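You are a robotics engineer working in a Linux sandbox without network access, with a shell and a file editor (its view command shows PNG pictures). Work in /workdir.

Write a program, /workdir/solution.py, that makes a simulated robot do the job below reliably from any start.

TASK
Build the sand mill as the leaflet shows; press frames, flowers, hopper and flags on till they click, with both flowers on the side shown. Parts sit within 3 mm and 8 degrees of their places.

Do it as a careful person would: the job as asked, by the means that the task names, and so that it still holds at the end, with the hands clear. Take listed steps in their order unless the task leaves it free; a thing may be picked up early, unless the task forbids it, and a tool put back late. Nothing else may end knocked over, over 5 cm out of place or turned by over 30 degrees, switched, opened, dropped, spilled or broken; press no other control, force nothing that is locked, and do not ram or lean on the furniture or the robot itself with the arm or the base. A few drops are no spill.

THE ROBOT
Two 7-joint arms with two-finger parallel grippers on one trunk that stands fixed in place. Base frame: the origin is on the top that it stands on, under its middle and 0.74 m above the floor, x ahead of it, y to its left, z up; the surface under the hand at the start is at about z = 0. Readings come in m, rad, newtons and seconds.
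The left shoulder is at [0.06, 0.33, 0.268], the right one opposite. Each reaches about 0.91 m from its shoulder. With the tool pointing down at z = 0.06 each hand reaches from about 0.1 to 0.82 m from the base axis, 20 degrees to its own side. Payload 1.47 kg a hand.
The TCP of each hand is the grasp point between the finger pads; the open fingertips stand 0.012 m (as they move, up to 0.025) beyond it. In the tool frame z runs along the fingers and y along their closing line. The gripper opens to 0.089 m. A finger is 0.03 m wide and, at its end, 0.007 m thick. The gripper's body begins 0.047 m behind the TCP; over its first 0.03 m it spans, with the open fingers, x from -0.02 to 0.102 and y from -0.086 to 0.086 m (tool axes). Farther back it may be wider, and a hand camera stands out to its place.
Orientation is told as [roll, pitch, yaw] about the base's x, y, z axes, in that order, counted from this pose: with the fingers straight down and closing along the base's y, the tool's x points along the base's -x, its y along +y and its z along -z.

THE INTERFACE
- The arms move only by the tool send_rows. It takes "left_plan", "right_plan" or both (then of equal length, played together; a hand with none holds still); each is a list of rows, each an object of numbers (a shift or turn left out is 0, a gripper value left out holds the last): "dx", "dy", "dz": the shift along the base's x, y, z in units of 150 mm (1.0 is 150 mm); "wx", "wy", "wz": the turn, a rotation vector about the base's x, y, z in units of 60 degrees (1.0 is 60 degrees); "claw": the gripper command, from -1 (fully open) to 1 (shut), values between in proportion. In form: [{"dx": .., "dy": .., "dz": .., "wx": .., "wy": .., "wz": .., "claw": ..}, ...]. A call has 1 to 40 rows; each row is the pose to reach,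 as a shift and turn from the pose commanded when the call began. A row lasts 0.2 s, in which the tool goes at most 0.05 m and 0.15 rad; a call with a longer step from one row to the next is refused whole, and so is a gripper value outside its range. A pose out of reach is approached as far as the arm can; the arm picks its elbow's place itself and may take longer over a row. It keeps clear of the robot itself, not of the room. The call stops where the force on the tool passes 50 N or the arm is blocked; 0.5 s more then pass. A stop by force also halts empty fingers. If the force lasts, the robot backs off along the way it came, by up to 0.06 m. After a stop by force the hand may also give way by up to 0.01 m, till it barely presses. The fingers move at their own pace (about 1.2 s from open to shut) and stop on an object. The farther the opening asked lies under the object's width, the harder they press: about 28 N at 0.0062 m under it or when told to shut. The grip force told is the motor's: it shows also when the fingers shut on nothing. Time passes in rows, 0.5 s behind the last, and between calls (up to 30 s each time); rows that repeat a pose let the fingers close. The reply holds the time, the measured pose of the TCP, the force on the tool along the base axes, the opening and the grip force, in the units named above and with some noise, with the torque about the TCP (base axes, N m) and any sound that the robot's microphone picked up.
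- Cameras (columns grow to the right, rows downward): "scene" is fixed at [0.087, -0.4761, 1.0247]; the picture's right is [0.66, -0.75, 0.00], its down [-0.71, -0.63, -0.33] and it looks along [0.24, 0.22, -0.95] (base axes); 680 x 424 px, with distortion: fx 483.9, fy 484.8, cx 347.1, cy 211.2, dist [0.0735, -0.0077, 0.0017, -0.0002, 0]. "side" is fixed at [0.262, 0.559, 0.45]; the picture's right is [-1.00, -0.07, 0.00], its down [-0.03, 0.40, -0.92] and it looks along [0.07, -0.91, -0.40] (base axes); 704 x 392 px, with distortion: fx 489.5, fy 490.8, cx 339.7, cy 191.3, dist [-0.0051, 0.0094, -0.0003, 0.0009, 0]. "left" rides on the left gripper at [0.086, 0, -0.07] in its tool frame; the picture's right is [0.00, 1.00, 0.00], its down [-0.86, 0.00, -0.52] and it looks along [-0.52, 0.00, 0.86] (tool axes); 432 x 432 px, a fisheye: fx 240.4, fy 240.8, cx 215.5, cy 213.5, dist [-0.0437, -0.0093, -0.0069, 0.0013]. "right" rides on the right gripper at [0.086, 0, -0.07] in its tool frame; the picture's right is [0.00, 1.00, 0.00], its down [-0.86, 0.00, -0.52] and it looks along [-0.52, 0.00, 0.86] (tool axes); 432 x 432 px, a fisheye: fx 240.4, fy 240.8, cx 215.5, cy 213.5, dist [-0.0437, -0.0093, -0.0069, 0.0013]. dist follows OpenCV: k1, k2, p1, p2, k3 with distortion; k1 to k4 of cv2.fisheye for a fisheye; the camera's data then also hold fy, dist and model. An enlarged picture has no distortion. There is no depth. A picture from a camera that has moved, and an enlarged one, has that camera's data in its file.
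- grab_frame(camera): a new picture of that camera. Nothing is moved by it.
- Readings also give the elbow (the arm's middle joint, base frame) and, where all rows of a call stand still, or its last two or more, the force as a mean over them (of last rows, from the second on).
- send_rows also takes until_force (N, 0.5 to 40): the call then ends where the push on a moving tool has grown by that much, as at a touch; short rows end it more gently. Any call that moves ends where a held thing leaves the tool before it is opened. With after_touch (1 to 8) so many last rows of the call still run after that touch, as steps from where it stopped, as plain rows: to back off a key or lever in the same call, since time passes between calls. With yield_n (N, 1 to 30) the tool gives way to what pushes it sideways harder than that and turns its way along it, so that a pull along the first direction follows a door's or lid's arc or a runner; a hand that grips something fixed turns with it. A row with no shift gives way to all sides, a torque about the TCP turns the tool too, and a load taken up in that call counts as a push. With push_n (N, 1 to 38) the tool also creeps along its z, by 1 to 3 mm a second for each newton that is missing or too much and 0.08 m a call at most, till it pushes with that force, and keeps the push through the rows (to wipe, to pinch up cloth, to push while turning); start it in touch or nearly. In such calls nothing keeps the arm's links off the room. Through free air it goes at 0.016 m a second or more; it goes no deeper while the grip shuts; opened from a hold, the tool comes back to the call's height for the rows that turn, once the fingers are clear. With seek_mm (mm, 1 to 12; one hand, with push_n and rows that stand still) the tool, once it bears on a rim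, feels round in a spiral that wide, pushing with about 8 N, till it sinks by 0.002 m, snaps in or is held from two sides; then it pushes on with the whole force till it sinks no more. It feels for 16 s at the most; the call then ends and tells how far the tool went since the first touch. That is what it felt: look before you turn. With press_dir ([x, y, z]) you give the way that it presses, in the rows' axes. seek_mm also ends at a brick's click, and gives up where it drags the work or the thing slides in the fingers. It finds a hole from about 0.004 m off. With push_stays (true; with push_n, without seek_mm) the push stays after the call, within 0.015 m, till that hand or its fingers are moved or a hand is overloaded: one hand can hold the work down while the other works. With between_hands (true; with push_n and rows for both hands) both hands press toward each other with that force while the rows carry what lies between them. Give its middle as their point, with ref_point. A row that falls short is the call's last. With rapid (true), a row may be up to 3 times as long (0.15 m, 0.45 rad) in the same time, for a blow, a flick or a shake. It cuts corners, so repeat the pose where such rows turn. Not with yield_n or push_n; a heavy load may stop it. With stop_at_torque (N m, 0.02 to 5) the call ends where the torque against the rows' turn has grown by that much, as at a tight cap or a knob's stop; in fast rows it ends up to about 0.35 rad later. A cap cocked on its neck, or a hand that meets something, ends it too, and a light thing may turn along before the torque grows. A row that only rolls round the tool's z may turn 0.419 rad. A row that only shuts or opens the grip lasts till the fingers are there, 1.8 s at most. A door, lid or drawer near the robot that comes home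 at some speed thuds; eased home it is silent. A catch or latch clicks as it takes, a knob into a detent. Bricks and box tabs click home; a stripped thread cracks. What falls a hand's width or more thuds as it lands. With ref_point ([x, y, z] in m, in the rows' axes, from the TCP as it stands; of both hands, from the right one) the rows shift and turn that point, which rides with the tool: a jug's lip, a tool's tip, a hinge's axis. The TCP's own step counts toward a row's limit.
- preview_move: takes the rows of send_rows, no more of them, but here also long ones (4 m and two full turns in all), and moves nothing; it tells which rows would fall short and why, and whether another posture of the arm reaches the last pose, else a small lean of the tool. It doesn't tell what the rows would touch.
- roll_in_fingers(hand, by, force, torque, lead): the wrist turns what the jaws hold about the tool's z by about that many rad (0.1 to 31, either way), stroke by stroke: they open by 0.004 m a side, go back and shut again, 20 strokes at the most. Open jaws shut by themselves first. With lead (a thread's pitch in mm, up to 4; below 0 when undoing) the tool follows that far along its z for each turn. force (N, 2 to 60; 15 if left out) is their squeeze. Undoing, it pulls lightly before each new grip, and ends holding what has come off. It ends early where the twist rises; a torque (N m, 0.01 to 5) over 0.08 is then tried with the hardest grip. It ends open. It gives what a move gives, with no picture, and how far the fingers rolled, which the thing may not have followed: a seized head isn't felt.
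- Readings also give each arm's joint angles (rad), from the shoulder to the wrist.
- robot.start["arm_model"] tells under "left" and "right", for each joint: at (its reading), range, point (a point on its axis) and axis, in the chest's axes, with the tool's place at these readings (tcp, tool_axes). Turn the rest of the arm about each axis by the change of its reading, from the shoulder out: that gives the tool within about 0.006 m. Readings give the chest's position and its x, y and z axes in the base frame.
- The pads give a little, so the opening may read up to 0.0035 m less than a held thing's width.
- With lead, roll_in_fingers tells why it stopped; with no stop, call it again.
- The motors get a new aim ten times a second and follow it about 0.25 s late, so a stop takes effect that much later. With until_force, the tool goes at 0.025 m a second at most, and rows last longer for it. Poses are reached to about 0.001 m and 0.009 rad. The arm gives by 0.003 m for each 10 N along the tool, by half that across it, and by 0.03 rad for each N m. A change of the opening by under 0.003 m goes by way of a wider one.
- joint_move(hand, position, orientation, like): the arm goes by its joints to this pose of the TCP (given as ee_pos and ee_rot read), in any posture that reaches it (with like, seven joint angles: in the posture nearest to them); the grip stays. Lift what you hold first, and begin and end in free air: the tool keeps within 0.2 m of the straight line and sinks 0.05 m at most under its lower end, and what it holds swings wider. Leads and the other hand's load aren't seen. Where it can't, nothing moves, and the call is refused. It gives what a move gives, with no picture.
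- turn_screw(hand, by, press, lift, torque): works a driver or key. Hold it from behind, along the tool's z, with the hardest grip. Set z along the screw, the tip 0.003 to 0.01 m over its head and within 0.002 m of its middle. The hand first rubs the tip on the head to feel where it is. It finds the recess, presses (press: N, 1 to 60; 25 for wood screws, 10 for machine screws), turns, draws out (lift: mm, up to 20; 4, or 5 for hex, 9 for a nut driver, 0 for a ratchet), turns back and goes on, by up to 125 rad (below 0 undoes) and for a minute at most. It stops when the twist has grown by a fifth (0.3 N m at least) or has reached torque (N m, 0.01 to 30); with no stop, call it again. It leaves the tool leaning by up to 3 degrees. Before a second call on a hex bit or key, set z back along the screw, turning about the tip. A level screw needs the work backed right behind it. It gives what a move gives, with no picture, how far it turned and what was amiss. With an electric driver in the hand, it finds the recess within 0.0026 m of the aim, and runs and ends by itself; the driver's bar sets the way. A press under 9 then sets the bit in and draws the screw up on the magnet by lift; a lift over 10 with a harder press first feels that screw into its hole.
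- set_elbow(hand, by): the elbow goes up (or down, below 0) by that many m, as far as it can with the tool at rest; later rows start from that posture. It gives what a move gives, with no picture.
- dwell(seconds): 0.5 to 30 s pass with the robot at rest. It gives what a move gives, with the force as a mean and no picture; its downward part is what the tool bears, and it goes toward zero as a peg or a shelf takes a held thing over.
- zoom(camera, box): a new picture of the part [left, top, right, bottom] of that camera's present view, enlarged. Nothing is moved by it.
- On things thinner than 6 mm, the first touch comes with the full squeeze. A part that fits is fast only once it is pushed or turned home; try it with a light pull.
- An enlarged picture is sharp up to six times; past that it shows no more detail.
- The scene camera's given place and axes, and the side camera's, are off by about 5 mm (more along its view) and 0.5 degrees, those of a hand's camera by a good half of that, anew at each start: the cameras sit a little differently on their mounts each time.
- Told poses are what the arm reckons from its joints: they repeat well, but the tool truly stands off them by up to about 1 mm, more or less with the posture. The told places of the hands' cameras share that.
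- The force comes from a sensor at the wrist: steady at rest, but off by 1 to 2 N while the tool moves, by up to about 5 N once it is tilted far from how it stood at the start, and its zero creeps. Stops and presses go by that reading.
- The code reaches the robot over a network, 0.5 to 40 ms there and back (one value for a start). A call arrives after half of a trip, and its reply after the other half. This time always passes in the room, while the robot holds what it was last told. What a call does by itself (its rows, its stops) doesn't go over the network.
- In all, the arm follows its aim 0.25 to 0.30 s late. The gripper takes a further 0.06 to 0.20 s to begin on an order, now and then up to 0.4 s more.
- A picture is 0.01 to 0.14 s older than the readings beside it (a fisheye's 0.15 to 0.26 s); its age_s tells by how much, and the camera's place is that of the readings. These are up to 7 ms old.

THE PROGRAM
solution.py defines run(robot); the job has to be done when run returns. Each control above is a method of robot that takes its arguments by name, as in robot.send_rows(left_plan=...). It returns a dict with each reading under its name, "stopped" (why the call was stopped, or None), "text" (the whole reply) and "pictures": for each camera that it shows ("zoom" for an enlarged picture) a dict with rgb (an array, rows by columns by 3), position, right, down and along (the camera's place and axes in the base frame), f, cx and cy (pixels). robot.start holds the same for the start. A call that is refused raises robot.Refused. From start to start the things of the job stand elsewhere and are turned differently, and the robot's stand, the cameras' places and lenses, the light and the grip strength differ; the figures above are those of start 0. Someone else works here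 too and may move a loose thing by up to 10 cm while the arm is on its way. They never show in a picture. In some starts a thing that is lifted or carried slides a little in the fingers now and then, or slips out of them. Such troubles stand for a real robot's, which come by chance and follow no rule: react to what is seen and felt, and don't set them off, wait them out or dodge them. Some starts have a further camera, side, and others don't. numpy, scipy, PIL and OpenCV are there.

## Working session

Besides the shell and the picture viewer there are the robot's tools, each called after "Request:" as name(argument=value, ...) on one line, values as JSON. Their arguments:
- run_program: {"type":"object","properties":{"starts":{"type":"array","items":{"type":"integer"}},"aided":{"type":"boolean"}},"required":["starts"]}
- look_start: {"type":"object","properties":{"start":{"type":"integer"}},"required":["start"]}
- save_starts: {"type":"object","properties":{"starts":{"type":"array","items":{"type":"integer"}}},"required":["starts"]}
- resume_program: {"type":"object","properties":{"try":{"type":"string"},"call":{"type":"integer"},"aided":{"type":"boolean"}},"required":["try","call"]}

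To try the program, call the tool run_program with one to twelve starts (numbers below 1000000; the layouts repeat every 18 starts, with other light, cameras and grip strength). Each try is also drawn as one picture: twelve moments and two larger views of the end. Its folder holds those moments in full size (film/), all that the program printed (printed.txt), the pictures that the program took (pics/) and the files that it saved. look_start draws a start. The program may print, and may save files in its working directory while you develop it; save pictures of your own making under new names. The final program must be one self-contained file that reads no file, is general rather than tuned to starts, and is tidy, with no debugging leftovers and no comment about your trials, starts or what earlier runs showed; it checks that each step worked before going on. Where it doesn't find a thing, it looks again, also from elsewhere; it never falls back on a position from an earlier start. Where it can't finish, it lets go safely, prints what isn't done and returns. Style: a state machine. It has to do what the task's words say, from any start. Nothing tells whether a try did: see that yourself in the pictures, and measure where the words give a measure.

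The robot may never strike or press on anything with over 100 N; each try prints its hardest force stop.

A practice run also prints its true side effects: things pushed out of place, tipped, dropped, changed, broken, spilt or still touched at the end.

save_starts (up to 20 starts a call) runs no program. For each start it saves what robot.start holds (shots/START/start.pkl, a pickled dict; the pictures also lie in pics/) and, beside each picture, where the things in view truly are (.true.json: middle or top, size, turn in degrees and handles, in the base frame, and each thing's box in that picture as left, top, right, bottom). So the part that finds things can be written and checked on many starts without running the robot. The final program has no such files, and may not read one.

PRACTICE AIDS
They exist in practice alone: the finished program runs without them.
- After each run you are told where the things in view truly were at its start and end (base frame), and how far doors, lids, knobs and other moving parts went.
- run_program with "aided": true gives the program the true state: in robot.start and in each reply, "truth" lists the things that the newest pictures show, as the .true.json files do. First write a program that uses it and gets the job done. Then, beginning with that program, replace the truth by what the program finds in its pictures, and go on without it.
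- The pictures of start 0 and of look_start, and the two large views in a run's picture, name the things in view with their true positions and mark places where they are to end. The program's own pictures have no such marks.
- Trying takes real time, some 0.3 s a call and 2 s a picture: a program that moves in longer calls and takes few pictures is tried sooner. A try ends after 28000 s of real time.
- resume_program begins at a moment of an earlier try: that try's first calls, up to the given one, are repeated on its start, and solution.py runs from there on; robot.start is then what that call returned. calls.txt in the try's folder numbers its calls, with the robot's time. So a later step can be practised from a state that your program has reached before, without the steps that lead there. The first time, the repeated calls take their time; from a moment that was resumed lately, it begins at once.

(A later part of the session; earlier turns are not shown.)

```bash
cd /workdir; ls; wc -l src/*.py
```

```text
a.png
a.txt
b.png
b.txt
lg.py
m.png
m0.jpg
m0.png
m1.png
m2.png
mont.py
o.sh
o2.sh
o3.sh
o4.sh
out.txt
p.prof
pics
runs
shots
solution.py
src
start0
t0.py
t1.py
x
   102 src/a_geom.py
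    96 src/b_mesh.py
   178 src/c_parts.py
   257 src/d_view.py
   216 src/e_arm.py
   232 src/f_hand.py
   306 src/g_find.py
   127 src/h_world.py
   191 src/i_move.py
   139 src/j_grasp.py
   351 src/k_plan.py
   251 src/l_look.py
   355 src/m_job.py
  2801 total
```

```bash
cd /workdir; cat src/m_job.py
```

```text
# ---------------------------------------------------------------------------
# The job
# ---------------------------------------------------------------------------

MOST_TROUBLES = 24
NUDGES = 1.2 * MM * np.array([0 * EX, EX, -EX, EY, -EY])   # where to feel for a socket
# A joint that comes open is heard, not seen. So these kinds are pressed in turn till all have clicked again:
# the floor and the roof for the frames under them, the others for themselves.
MENDING = [FLOOR, ROOF, FLOOR, HOPPER, ROOF, FLOOR, SHORT_FRAME, FLOOR, FLAG, ROOF, FLOOR, FLOWER, ROOF, FLOOR]


class State(Enum):
    SURVEY = auto()
    PLAN = auto()
    PICK_UP = auto()
    HAND_OVER = auto()
    PUT_DOWN = auto()
    INSERT = auto()
    INSPECT = auto()
    PRESS_HOME = auto()
    RESEAT = auto()
    RECOVER = auto()
    FINISH = auto()


class Job:
    """The state machine. Each state's method does its step, checks it and returns the next state."""

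    def __init__(self, robot):
        self.rig = Rig(robot)
        self.hands = self.rig.hands
        self.world = World([hand.first_view for hand in self.hands] + [View(robot.start["pictures"]["scene"], Camera())])
        self.eyes = Eyes(self.rig, self.world)
        self.errand = None
        self.suspects = [seat for kind in MENDING for seat in self.world.seats if seat.kind is kind]
        self.straightened = []
        self.troubles = 0

    def run(self, state):
        while state:
            try:
                state = getattr(self, state.name.lower())()
            except Trouble as trouble:
                print(f"{state.name}: {trouble}")
                self.troubles += 1
                self.eyes.stale |= isinstance(trouble, Lost)
                self.world.berth += 3 * MM * isinstance(trouble, Refusal)
                state = State.RECOVER if self.troubles < MOST_TROUBLES else State.FINISH

    # Steps that the states share

    def open_joints(self):
        return max(0, sum(seat.filled and seat.clicks for seat in self.world.seats) - self.rig.clicks)

    def with_load(self):
        """The next state while a hand holds the errand's part."""
        if self.errand.failures > 2:
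            self.errand.seat = None
        if self.errand.seat is None or self.errand.part.kind is BASE:
            return State.PUT_DOWN
        return State.HAND_OVER if self.errand.handed_over else State.INSERT

    def enter(self, hand, poses):
        """Go to the first of the poses, to work along the others."""
        path = reach(self.world, hand, poses)
        hand.exit = poses[0]
        return path

    def leave(self, hand, step=10 * MM):
        hand.glide(hand.exit, step)
        hand.exit = None

    def close_on(self, hand, part, grasp):
        """Feel in to the grasp and shut the fingers on the part."""
        tool = part.pose @ grasp.tool
        hand.glide(backed(tool, 40 * MM))
        if hand.feel(tool, 4, 3 * MM) > 3 * MM:
            raise Trouble(f"the fingers met something on their way to the {part.kind.name}")
        hand.grip(0)
        if not grasp.closed_at(hand.width):
            hand.grip(grasp.opening)
            raise Trouble(f"the fingers did not close on the {part.kind.name}")
        hand.load, hand.hold = part, grasp.slew @ inv(hand.pose) @ part.pose

    def let_go(self, hand, opening, back=BACK):
        hand.grip(opening)
        hand.load, hand.exit = None, backed(hand.pose, back)
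        hand.lift_off(opening)
        self.leave(hand)
        self.world.berth = 0.0

    def back_up(self, hand, seat):
        """Set a hand's shut fingertips where they hold the mill against the push on a seat."""
        tool = Planner(self.world, self.hands, None).backing(hand, seat)
        hand.grip(0)
        self.enter(hand, [backed(tool), tool])
        hand.glide(backed(tool, 30 * MM))
        tool = self.eyes.inspect(hand, seat.bearers[0])[1] @ inv(self.world.site) @ tool
        hand.glide(backed(tool, 6 * MM), 5 * MM)
        hand.glide(tool, 0.7 * MM)
        return hand

    def push(self, ways, most, done, still=None):
        """Push with each hand its way, without drifting and ever harder, till it is done. One hand may just hold still."""
        self.rig.call("dwell", seconds=0.5)
        pushes = [Push(hand, way) for hand, way in ways.items()]
        active = [push for push in pushes if push.hand is not still]
        for _ in range(18):
            force = min(push.force for push in active)
            if done() or force > 0.85 * most or max(push.depth for push in active) > 7 * MM:
                break
            load = min(1.35 * force + 1.2, most - 1)
            for push in active:
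                push.advance()
            self.rig.step({push.hand: push.aim(load) for push in pushes})

    def press(self, hand, seat, backer):
        """Press the held part into its seat till it clicks."""
        way, snaps = -self.world.way_out(seat), self.rig.snaps
        ways = {hand: way, backer: -way} if seat.kind is FLOWER else {hand: way}
        self.push(ways, 16 if seat.kind is TALL_FRAME else 5, lambda: self.rig.snaps > snaps, backer)
        if seat.kind is FLOWER:
            self.rig.step({h: h.pose for h in ways})

    # The states

    def survey(self):
        self.eyes.survey()
        world = self.world
        if any(hand.load for hand in self.hands):
            return self.with_load()
        if not world.mill:
            base = next(part for part in world.loose if part.kind is BASE)
            world.site = choose_site(world, self.hands, base)
            if world.site is base.pose:
                world.loose.remove(base)
                world.seats[0].filled = True
        return State.PLAN

    def plan(self):
        self.world.tight = 0
        if self.world.open_seats:
            self.errand = next_errand(self.world, self.hands)
            return State.PICK_UP
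        if self.open_joints() and self.suspects:
            return State.RESEAT if self.suspects[0].clicks else State.PRESS_HOME
        return State.FINISH

    def pick_up(self):
        part, hand, grasp = self.errand.part, self.errand.hand, self.errand.grasp
        planner = Planner(self.world, self.hands, part, room=0.3)
        tool, lift = part.pose @ grasp.tool, planner.lift()
        hand.grip(grasp.opening)
        self.enter(hand, [backed(tool), tool, moved(tool, lift)])
        planned = part.pose
        self.eyes.locate(hand, part)
        part.pose = part.kind.nearest_twin(part.pose, planned)
        grasp = min(grasp.twins(part), key=lambda twin: norm(gap(tool, part.pose @ twin.tool)[1]))
        if part.kind.miss(part.pose, planned)[1] > 25 * DEG or not planner.fits(part.pose @ grasp.tool, grasp, lift):
            raise Trouble(f"seen from close by, the {part.kind.name} needs another grasp")
        self.close_on(hand, part, grasp)
        self.world.loose.remove(part)
        hand.exit = moved(hand.aim, lift)
        hand.glide(moved(hand.aim, 25 * MM * EZ), 5 * MM)
        self.leave(hand, 20 * MM)
        return self.with_load()

    def hand_over(self):
        part, giver, taker = self.errand.part, self.errand.hand, self.errand.hand.other
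        planner = Planner(self.world, self.hands, part)
        given = replace(self.errand.grasp, tool=inv(giver.hold))
        meeting = planner.meeting(giver, given, planner.takings(taker, self.errand.seat))
        if not meeting:
            raise Trouble(f"the hands cannot meet with the {part.kind.name}")
        grasp, part.pose = meeting
        giving, taking = part.pose @ given.tool, part.pose @ grasp.tool
        taker.grip(grasp.opening)
        reach(self.world, giver, [giving, backed(giving, 1.5 * BACK)])
        self.enter(taker, [backed(taking, 1.5 * BACK)])
        taker.glide(backed(taking, 45 * MM))
        part.pose = self.eyes.offered(taker)
        if norm(gap(taking, part.pose @ grasp.tool)[1]) > 15 * DEG:
            raise Trouble(f"the {part.kind.name} has turned in the fingers")
        self.close_on(taker, part, grasp)
        self.errand = replace(self.errand, hand=taker, grasp=grasp, handed_over=False)
        taker.exit = None
        self.let_go(giver, given.opening, 1.5 * BACK)
        return State.INSERT

    def put_down(self):
        part, hand, seat = self.errand.part, self.errand.hand, self.errand.seat
        grasp = replace(self.errand.grasp, tool=inv(hand.hold))
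        part.pose = hand.pose @ hand.hold
        goal = self.world.site if seat else Planner(self.world, self.hands, part).spot(hand, grasp)
        if goal is None:
            raise Trouble(f"there is no place to put the {part.kind.name} down")
        tool = goal @ grasp.tool
        self.enter(hand, [moved(tool, HOVER * EZ), tool, backed(tool)])
        hand.feel(moved(tool, -1 * MM * EZ), 3, 2 * MM)
        part.pose = laid_down(part.kind, hand.pose @ hand.hold)
        part.asides += 1
        self.world.loose.append(part)
        self.let_go(hand, grasp.opening)
        self.eyes.locate(hand, part)
        if seat:
            self.world.loose.remove(part)
            self.world.site, seat.filled = part.pose, True
        return State.PLAN

    def insert(self):
        world, hand, seat = self.world, self.errand.hand, self.errand.seat
        grasp = replace(self.errand.grasp, tool=inv(hand.hold))
        goal = Planner(world, self.hands, hand.load, room=0.5).placing(hand, self.errand.grasp, seat)[1]
        if goal is None:
            self.errand.seat = None
            raise Trouble(f"the {hand.name} hand cannot get the {seat.kind.name} to its seat")
        site, way = world.site, world.way_out(seat)
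        seat.local = inv(site) @ goal

        def tool(out):
            return moved(site @ seat.local, way * out) @ inv(hand.hold)

        path = self.enter(hand, [tool(seat.free + HOVER), tool(0), backed(tool(0))])
        pieces = [(seat.kind, moved(goal, way * seat.free))] + [world.seated(bearer).piece for bearer in seat.bearers[-2:]]
        self.eyes.watch(hand.other, pieces, hand.balls(path))
        for out in (15 * MM, 4 * MM):
            hand.glide(tool(seat.free + out), 5 * MM)
            site = self.eyes.sight(hand, seat, site)
            if abs(gap(inv(grasp.tool), hand.hold)[1][1]) > 6 * DEG:
                self.errand.grasp = replace(grasp, tool=inv(hand.hold))
                raise Trouble(f"the {seat.kind.name} has turned in the fingers")
        backer = self.back_up(hand.other, seat) if seat.backed else None
        hand.exit, snaps = tool(seat.free + HOVER), self.rig.snaps
        for nudge in NUDGES if seat.kind in (RAKE, SPADE) else NUDGES[:1]:
            hand.glide(moved(tool(seat.free + 2 * MM), nudge), 1 * MM)
            if hand.feel(moved(tool(seat.drop or 2 * MM), nudge)) < (4 if self.rig.snaps > snaps else 1.5) * MM:
                break
        else:
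            raise Trouble(f"the {seat.kind.name} caught on its way in")
        if seat.clicks:
            self.press(hand, seat, backer)
        seat.filled = True
        self.let_go(hand, grasp.opening)
        if backer:
            self.leave(backer)
        if seat.clicks and self.rig.snaps == snaps:
            self.suspects.insert(0, seat)
            return State.RESEAT
        return State.INSPECT

    def inspect(self):
        seat = self.errand.seat
        part, site = self.eyes.inspect(self.errand.hand, seat)
        off, angle = seat.kind.miss(part.pose, site @ seat.local)
        if seat.bearers[0].kind is BASE:
            self.world.site = laid_down(BASE, site)
        if seat.takes(part, site):
            return State.PLAN
        if not seat.clicks or off > 5 * MM:
            self.world.loose.append(part)
            seat.filled = False
        elif seat not in self.straightened:
            self.straightened.append(seat)
            self.suspects.insert(0, seat)
            return State.RESEAT
        raise Trouble(f"the {seat.kind.name} sits {off / MM:.1f} mm and {angle / DEG:.0f} degrees off")

    def press_home(self):
        """Press on both ends of a plate at once, so that the frames under it click again."""
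        seat, tools = self.suspects.pop(0), {}
        self.world.tight = 1
        for hand in self.hands:
            tool = moved(plate_end(self.world.site, seat, hand.arm.mirror), 4 * MM * EZ)
            hand.grip(STRADDLE)
            self.enter(hand, [backed(tool), tool])
            hand.glide(backed(tool, 30 * MM))
            tools[hand] = self.eyes.inspect(hand, seat)[0].pose @ inv(self.world.seated(seat).pose) @ tool
        for hand, tool in tools.items():
            hand.glide(tool, 4 * MM)
        for _ in range(14 if seat.kind is FLOOR else 1):
            heard = self.rig.snaps + self.rig.pops
            self.rig.step({hand: moved(tool, -2 * MM * EZ) for hand, tool in tools.items()})
            self.push(dict.fromkeys(tools, -EZ), 18 if seat.kind is FLOOR else 6, lambda: not self.open_joints())
            self.rig.step({hand: moved(hand.pose, 3 * MM * EZ) for hand in tools}, relax=True)
            if not self.open_joints() or self.rig.snaps + self.rig.pops == heard:
                break
        for hand in self.hands:
            self.leave(hand)
        return State.PLAN

    def reseat(self):
        """Draw a part a little way out of its seat, turn it straight and press it in again."""
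        self.errand = reseating_errand(self.world, self.hands, self.suspects.pop(0))
        if not self.errand:
            return State.PLAN
        hand, grasp, seat = self.errand.hand, self.errand.grasp, self.errand.seat
        tool = self.errand.part.pose @ grasp.tool
        hand.grip(grasp.opening)
        self.enter(hand, [backed(tool), tool])
        hand.glide(backed(tool, 40 * MM))
        part, site = self.eyes.inspect(hand, seat)
        self.close_on(hand, part, grasp)
        twist = EZ * gap(part.pose, seat.kind.nearest_twin(site @ seat.local, part.pose))[1]
        try:
            backer = self.back_up(hand.other, seat) if seat.backed else None
            hand.glide(moved(hand.aim, 2.5 * MM * self.world.way_out(seat), twist), 1 * MM)
            self.press(hand, seat, backer)
        finally:
            self.let_go(hand, grasp.opening)
        if backer:
            self.leave(backer)
        return State.INSPECT

    def recover(self):
        """Get the hands out, then try again, put the load down or look the table over."""
        for hand in self.hands:
            if hand.load and not self.errand.grasp.closed_at(hand.width):
                hand.load, self.eyes.stale = None, True
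                hand.grip(self.errand.grasp.opening)
            if hand.exit is not None:
                hand.exit, way_out = None, hand.exit
                hand.glide(way_out, 10 * MM)
        if self.errand:
            self.errand.part.setbacks += (self.errand,)
        if not any(hand.load for hand in self.hands):
            return State.SURVEY if self.eyes.stale else State.PLAN
        self.errand.failures += 1
        if self.errand.failures % 2 == 0 and self.eyes.stale:
            return State.SURVEY
        return self.with_load()

    def finish(self):
        """Lay down what is still held, take the hands clear and tell what is left undone."""
        for hand in self.hands:
            with contextlib.suppress(Trouble):
                if hand.exit is not None:
                    self.leave(hand)
                if hand.load:
                    self.errand.seat = None
                    self.put_down()
            with contextlib.suppress(Trouble):
                if hand.load:
                    hand.feel(moved(hand.aim, -hand.aim[2, 3] * EZ), step=5 * MM)
                    self.let_go(hand, hand.width + 10 * MM)
                if self.world.site is not None:
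                    visit(self.world, hand, perches(self.world, hand))
        for seat in self.world.open_seats:
            print(f"Not done: the {seat.kind.name} is not in its place")
        if self.open_joints():
            print(f"Not done: {self.open_joints()} of the joints did not click")
        return None


def run(robot):
    Job(robot).run(State.SURVEY)
```

```bash
cd /workdir; cat src/l_look.py src/h_world.py
```

```text
# ---------------------------------------------------------------------------
# Looking
# ---------------------------------------------------------------------------

IN_FINGERS = (2, 0.5, 3, 0.7, 2.5, 2)             # how a held part may be off, in the tool's axes
IN_MILL = (1.5, 1.5, 0.3, 0.03, 0.03, 1)          # how the parts of the mill may be off together
OTHER_ARM = (1.5, 1.5, 1.5, 0.2, 0.2, 0.2)        # how one arm may be off the other
# For each hand the stations of a survey: x of the spot looked at and the azimuth of the look.
STATIONS = {"left": ((0.4, 0), (0.2, 150), (0.2, -140), (0.33, -70)),
            "right": ((0.2, -150), (0.4, 20), (0.18, 140), (0.33, -50))}


class Eyes:
    """Keeps the world's model true to the pictures."""

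    def __init__(self, rig, world):
        self.rig, self.world = rig, world
        self.surveys = 0
        self.stale = True   # whether something has gone astray since the last survey

    def close_views(self, points, worker=None, margin=8 * MM):
        """Enlarged views of the points from both hands. Places in them count as the working hand reckons them."""
        views = []
        for hand in self.rig.hands:
            view = self.rig.close_view(hand, points, margin)
            if view:
                view.sigma = OTHER_ARM if hand.other is worker else view.sigma
                views.append(view)
        return views

    def peer(self, points):
        """Bring a hand to where it looks at the points from close by, and take enlarged views of them."""
        target, cover = points.mean(0), triangles_of(part.piece for part in self.world.mill)
        for hand in sorted(self.rig.hands, key=lambda hand: norm(hand.arm.shoulder - target) + bool(hand.load)):
            tools = (hand.looking(target, azimuth, elevation, distance) for distance in (0.26, 0.36)
                     for elevation in (60, 75) for azimuth in (0, -50, 50, -100, 100, 180))
            if visit(self.world, hand, (tool for tool in tools if hand.view_from(tool).shows(points, cover).mean() > 0.7)):
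                break
        return self.close_views(points)

    def stations(self):
        """Take the hands from station to station over the table, and yield the hand that has got to one."""
        world, (left, right) = self.world, self.rig.hands
        middle = (world.low[1] + 0.35) / 2
        visit(world, left, [left.looking(np.array([0.3, 0.25, 0]), azimuth, 70, 0.48) for azimuth in (-20, 20, -60)])
        for hand, ys in ((right, np.linspace(middle, world.low[1] + 0.2, 4)), (left, np.linspace(0.3, middle + 0.1, 4))):
            for y, (x, azimuth) in zip(ys, STATIONS[hand.name]):
                azimuth += 50 * self.surveys
                if visit(world, hand, [hand.looking(np.array([x, y, 0]), azimuth + aside, elevation, 0.46 / math.sin(elevation * DEG))
                                       for aside in (0, 30, -30, 60, -60) for elevation in (72, 62)]):
                    yield hand

    def green_view(self, hand, view):
        """An enlarged picture of the largest green patch in a hand's view."""
        boxes = cv2.connectedComponentsWithStats(view.mask("green").astype(np.uint8))[2][1:]
        if not len(boxes):
            return []
        left, top, width, height, _ = boxes[boxes[:, 4].argmax()].tolist()
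        box = np.clip([left - 12, top - 12, left + width + 12, top + height + 12], 0, view.size[0])
        return [self.rig.picture("zoom", hand, box=box.tolist())]

    def calibrate(self, base, wide, close):
        """Learn how the hands' cameras sit, from the base seen from all round and from each hand's own fingers."""
        bodies = [body_of(base, 5)] + [Body([(FINGERS, hand.first_pose)], (0.3, 0.2, 0.4, 0.2, 0.2, 0.2), only_in=hand.first_view)
                                       for hand in self.rig.hands]
        for views, reach in ((wide, 8 * MM), (close, 3 * MM), (close, 1.5 * MM)):
            fit(bodies, views + [hand.first_view for hand in self.rig.hands], reach=reach,
                cameras=[hand.camera for hand in self.rig.hands])
            bodies[0] = second_thoughts(BASE, bodies[0].pose, views, [])
        base.pose = bodies[0].pose

    def survey(self):
        """Look the whole table over, and find the mill and the loose parts."""
        world, wide, close = self.world, [], []
        for hand in self.stations():
            wide.append(self.rig.wide_view(hand))
            close += [] if world.fixtures else self.green_view(hand, wide[-1])
        self.surveys += 1
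        if len(wide) < 4:
            raise Lost("the hands could not get round the table")
        if not world.fixtures:
            world.low, world.high = table_corners(wide)
        region = (VOLUME[..., 2] < 0.11) & (world.wall_gaps(VOLUME) > 0) & (VOLUME[..., 0] > world.low[0]) & (VOLUME[..., 1] < 0.55)
        for hand in self.rig.hands:
            region &= np.linalg.norm((VOLUME - hand.arm.shoulder)[..., :2], axis=-1) > 0.07
        for leaflet in world.fixtures[:1]:
            behind, aside, _ = np.moveaxis(apply(turn(EY * -30 * DEG) @ inv(leaflet.pose), VOLUME), -1, 0)
            region &= (behind < -8 * MM) | (np.abs(aside) > 0.21)
        for part in world.mill:
            region |= np.linalg.norm(VOLUME - part.middle, axis=-1) < 0.1
        if not world.fixtures:
            base = Finder(wide, region).find(BASE)
            if not base:
                raise Lost("the base was not found")
            self.calibrate(base, wide, close)
            world.loose = [base]
        finder = Finder(wide, region, self.close_views)
        self.take_stock(finder)
        if not world.fixtures:
            self.find_fixtures(finder)
        self.stale = False

    def take_stock(self, finder):
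        """Keep what is still where it was, and search for the rest of the kit."""
        world = self.world
        if world.mill and not finder.confirms(world.mill[0], world.mill[1:]):
            base = finder.find(BASE)
            if not base:
                raise Lost("the base was not found")
            world.site = finder.found.pop().pose
        sure = [part for part in world.mill + world.loose
                if finder.confirms(part, [other for other in world.things if norm(other.middle - part.middle) > 0])]
        doubtful = [seat for seat in world.seats
                    if seat.filled and not any(norm(part.middle - world.seated(seat).middle) == 0 for part in sure)]
        for part in sure:
            finder.note(part)
        world.loose = [part for part in world.loose if part in sure]
        known = [part.kind for part in world.mill + world.loose + [hand.load for hand in self.rig.hands if hand.load]]
        peer = self.peer if world.fixtures else None
        finds = [(kind, finder.find(kind, peer)) for kind in KIT for _ in range(kind.count - known.count(kind))]
        world.loose += [part for _, part in finds if part]
        for seat in doubtful:
            if not any(seat in above.bearers for above in world.seats if above.filled and above not in doubtful):
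                stray, merit = finder.search(seat.kind, usual_turns(seat.kind), self.close_views)
                if merit > SURELY_SEEN and all(norm(stray.middle - part.middle) > 22 * MM for part in world.mill[1:]):
                    finder.note(stray)
                    world.loose.append(stray)
                    seat.filled = False
        for seat, part in itertools.product(world.open_seats if world.mill else [], list(world.loose)):
            if part.kind is seat.kind and all(bearer.filled for bearer in seat.bearers) and seat.takes(part, world.site):
                world.loose.remove(part)
                seat.filled = True
        missing = [kind.name for kind, part in finds if not part]
        if missing and (self.surveys < 2 or not world.fixtures):
            raise Lost("not found: " + ", ".join(missing))

    def find_fixtures(self, finder):
        """Place the leaflet, the holders of the frames and of the tools, and whatever else stands about."""
        world = self.world
        holders = []
        for holder, kinds, span in ((RACK, (TALL_FRAME, SHORT_FRAME), 148 * MM), (STAND, (SPADE, RAKE), 66 * MM)):
            places = [part.pose[:3, 3] * (1, 1, 0) for part in world.loose if part.kind in kinds]
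            if norm(np.ptp(places, axis=0) - EY * span) > 15 * MM:
                world.loose = [part for part in world.loose if part.kind not in kinds]
                raise Lost(f"the {holder.name} was not found")
            holders.append(Part(holder, pose(np.mean(places, 0))))
        world.fixtures = [finder.leaflet(world.loose[0])] + holders
        finder.note(world.fixtures[0])
        world.clutter = finder.clutter((0.16, world.low[1] + 0.03), world.high - 0.03)
        world.ground = 0.0

    def measure(self, bodies, views, others, may_roll=True):
        """Fit the bodies, and make sure that the pictures do show them there. All but the first may be hidden."""
        first = bodies[0]
        for reach in (3 * MM, 7 * MM):
            fit(bodies, views, others, reach)
            if first.pieces[0][0] is FLAG:
                first.pieces = [(FLAG, rolled_right(first.pose, views, others, may_roll))]
            cover = triangles_of([piece for body in bodies for piece in body.pieces] + others)
            doubtful = [body for body in bodies if (body is first or body.points > 60)
                        and body.score < max(0.42, 1.05 - colour_share(body.pieces, views, cover))]
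            if not doubtful:
                return
        raise Lost(f"the {doubtful[0].pieces[0][0].name} is not where it was expected")

    def locate(self, hand, part):
        """Measure a loose part's pose anew for the hand that is above it. If that fails, the part is forgotten."""
        self.world.loose.remove(part)
        views, others = self.close_views(part.skin, hand, 12 * MM), [other.piece for other in self.world.things]
        body = body_of(part)
        self.measure([body], views, others)
        if part.kind is not FLAG:
            body = second_thoughts(part.kind, body.pose, views, others)
        part.pose = body.pose
        self.world.loose.append(part)

    def held(self, hand, views, others):
        """A hand's part as a body for a fit. If it fits badly, it may have slid in the fingers or swung between them."""
        kind, pads = hand.load.kind, hand.pose @ shift(z=15 * MM)

        def body(angle=0, slide=(0, 0, 0)):
            slip = pose(np.array(slide) * MM) @ turn(EY * angle * DEG, 15 * MM * EZ)
            return Body([(kind, hand.pose @ slip @ hand.hold)], IN_FINGERS, pads)

        def score(*slip):
            trial = body(*slip)
            fit([trial], views, others, 3 * MM)
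            return trial.score

        if (unmoved := score()) > 0.62:
            return body()
        slips = itertools.product((0, -10, 10, -20, 20), ((0, 0, 0), (0, 0, 6), (-6, 0, 0), (6, 0, 0)))
        scores = {(): unmoved + 0.1, **{slip: score(*slip) for slip in slips}}
        return body(*max(scores, key=scores.get))

    def offered(self, hand):
        """The pose of the part that the other hand holds out, as this hand reckons it."""
        giver = hand.other
        views = self.close_views(apply(giver.pose @ giver.hold, giver.load.kind.skin), hand, 12 * MM)
        body = self.held(giver, views, [])
        body.sigma = np.hypot(body.sigma, 1)
        self.measure([body], views, [])
        giver.hold = inv(giver.pose) @ body.pose
        return body.pose

    def bearers(self, seat, site):
        """What bears a seat as a body, and the rest of the mill."""
        filled = [other for other in self.world.seats if other.filled]
        body = Body([(other.kind, site @ other.local) for other in seat.bearers], IN_MILL, pose((site @ seat.local)[:3, 3]))
        return body, [(other.kind, site @ other.local) for other in filled if other not in seat.bearers and other is not seat]

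    def sight(self, hand, seat, site):
        """Measure how a hand holds its part. Returns the site that the seat's bearers tell."""
        points = np.concatenate([apply(T, seat.kind.skin) for T in (hand.pose @ hand.hold, site @ seat.local)])
        views, (bearers, rest) = self.close_views(points, hand, 30 * MM), self.bearers(seat, site)
        held = self.held(hand, views, bearers.pieces + rest)
        self.measure([held, bearers], views, rest, may_roll=False)
        hand.hold = inv(hand.pose) @ held.pose
        return bearers.pose @ inv(seat.bearers[0].local)

    def inspect(self, hand, seat):
        """Measure the part that should be in a seat. Returns it, and the site that its bearers tell."""
        part, (bearers, rest) = self.world.seated(seat), self.bearers(seat, self.world.site)
        body = Body([part.piece], (2, 2, 2, 3, 3, 3))
        self.measure([body, bearers], self.close_views(part.skin, hand, 30 * MM), rest)
        return Part(seat.kind, body.pose), bearers.pose @ inv(seat.bearers[0].local)

    def watch(self, hand, pieces, avoid):
        """Put a hand where it sees the pieces well, from another side than the working hand does."""
        worker = hand.other
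        points = np.concatenate([apply(T, kind.skin[spread(kind.skin, kind.radius / 5)]) for kind, T in pieces])
        target = points.mean(0)
        cover = np.r_[triangles_of(pieces + near(self.world.things, target, 0.2)),
                      apply(worker.pose, box_triangles(gripper_boxes(worker.width)))]
        own = box_triangles(gripper_boxes(hand.width)[:-2])
        first_ray = unit(target - (worker.pose @ worker.mount)[:3, 3])

        def merit(tool):
            view = hand.view_from(tool)
            view.balls, ray = worker.arm.balls(worker.posture), target - view.eye
            ahead = unit(ray) @ view.pose[:3, 2] > math.cos(20 * DEG)
            crossing = min(0.8, norm(np.cross(unit(ray), first_ray)))
            return ahead * view.shows(points, np.r_[cover, apply(tool, own)]).mean() * crossing / max(0.35, norm(ray))

        tools = [hand.looking(target + 25 * MM * EZ, azimuth, elevation, distance) for azimuth in (-90, -60, -120, -30, -150, -5)
                 for elevation in (20, 32, 45) for distance in (0.34, 0.26, 0.42)]
        merits = np.array([merit(tool) for tool in tools])
        present = 1.4 * merit(hand.pose)
        visit(self.world, hand, [tools[i] for i in np.argsort(-merits) if merits[i] > present], avoid)


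# ---------------------------------------------------------------------------
# What stands where
# ---------------------------------------------------------------------------

def best_run(values):
    """First and last index of the run of values with the greatest sum."""
    sums = np.r_[0, np.cumsum(values)]
    end = int(np.argmax(sums - np.minimum.accumulate(sums)))
    return int(np.argmin(sums[:end + 1])), end - 1


def table_corners(views):
    """The least and the greatest x and y of the table's top."""
    xs, ys = np.arange(-0.4, 1.0, 4 * MM), np.arange(-1.3, 1.3, 2 * MM)
    labels = np.array([view.read(view.labels, lattice(xs, ys, [0])[:, :, 0], COLOURS.index("dark")) for view in views])
    wood, wall = ((labels == COLOURS.index(name)).sum(0) for name in ("wood", "other"))
    table = 2 * wood > wall
    right, left = best_run(table[(xs > 0.1) & (xs < 0.6)].mean(0) - 0.2)
    near, far = best_run(table[:, right:left].mean(1) - 0.1)
    return np.array([xs[near], ys[right]]), np.array([xs[far], ys[left]])


@dataclass(eq=False)
class Seat:
    """A part's place in the mill."""

    kind: Kind
    local: np.ndarray   # its pose in the base's frame
    bearers: list       # the seats of the parts that guide and bear it
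    free: float         # so far out of the seat it is free of them
    drop: float = 0.0   # so far out it is let go; with 0 it is pressed in till it clicks
    filled: bool = False

    @property
    def clicks(self):
        return bool(self.bearers) and not self.drop

    @property
    def backed(self):
        """Whether pressing the part in would shove or tip the mill, were it not for the other hand."""
        return self.kind in (FLOWER, FLAG)

    def takes(self, part, site):
        """Whether the part sits as it should."""
        off, angle = self.kind.miss(part.pose, site @ self.local)
        return off < 2.8 * MM and angle < 7 * DEG


def leaflet_seats():
    """The seats in the leaflet's order. The base's sockets are on its +y side, and the flowers go on +x."""
    seats = []

    def add(kind, place, bearers, free, drop=0, axes=np.eye(4)):
        seats.append(Seat(kind, pose(np.array(place) * MM) @ axes, bearers, free * MM, drop * MM))
        return seats[-1]

    across, level = turn(EZ * 90 * DEG), turn(EY * 90 * DEG)
    base = add(BASE, (0, 0, 0), [], 0)
    lower = [base] + [add(TALL_FRAME, (x, 0, 16), [base], 10, axes=across) for x in (-30, 30)]
    big_wheel = add(BIG_WHEEL, (0, 0, 55.6), lower, 51, 11, level)
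    floor = add(FLOOR, (0, 0, 95.8), lower, 7.5, 5.5)
    upper = [floor] + [add(SHORT_FRAME, (x, 0, 107.8), [floor], 10, axes=across) for x in (-30, 30)]
    small_wheel = add(SMALL_WHEEL, (0, 0, 138.6), upper, 42, 11, level)
    roof = add(ROOF, (0, 0, 169.7), upper, 7.5, 5.5)
    add(FLOWER, (38, 0, 55.6), [big_wheel], 10, axes=level)
    add(FLOWER, (38, 0, 138.6), [small_wheel], 10, axes=level)
    hopper = add(HOPPER, (0, 0, 176.7), [roof], 9)
    add(RAKE, (62, 40, 5), [base], 23, 6)
    add(SPADE, (-62, 40, 5), [base], 23, 6)
    add(FLAG, (42, 0, 181.7), [roof, hopper], 9)
    add(FLAG, (-42, 0, 181.7), [roof, hopper], 9)
    add(SIEVE, (0, 0, 212), [roof, hopper], 12, 3)
    return seats


class World:
    """The table, with walls at its right and far edges, and the things on it."""

    def __init__(self, views):
        for view in views:
            view.balance()
        self.low, self.high = table_corners(views)
        self.ground = 0.29   # all below is taken as filled until it has been looked at
        self.site = None     # where the mill is built
        self.tight = 0       # with 1 the present errand makes do with less room and odd grasps, with 2 with the least room
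        self.berth = 0.0     # how much farther from the robot itself the arms keep after it has refused a move
        self.seats = leaflet_seats()
        self.loose, self.fixtures = [], []
        self.clutter = np.zeros((0, 3))

    def but(self, **changes):
        world = copy.copy(self)
        vars(world).update(changes)
        return world

    def without(self, *parts):
        return self.but(loose=[part for part in self.loose if part not in parts])

    def before(self, seat):
        """The world with the mill built up to that seat."""
        return self.but(seats=[replace(earlier, filled=True) for earlier in self.seats[:self.seats.index(seat)]])

    def seated(self, seat):
        return Part(seat.kind, self.site @ seat.local)

    def way_out(self, seat):
        return self.site[:3, 0] if seat.kind is FLOWER else EZ

    @property
    def mill(self):
        return [self.seated(seat) for seat in self.seats if seat.filled]

    @property
    def open_seats(self):
        return [seat for seat in self.seats if not seat.filled]

    @property
    def things(self):
        return self.mill + self.loose + self.fixtures

    def points(self):
        return np.concatenate([self.clutter] + [part.skin for part in self.things])

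    def wall_gaps(self, points):
        return np.minimum(points[..., 1] - self.low[1], self.high[0] - points[..., 0])
```

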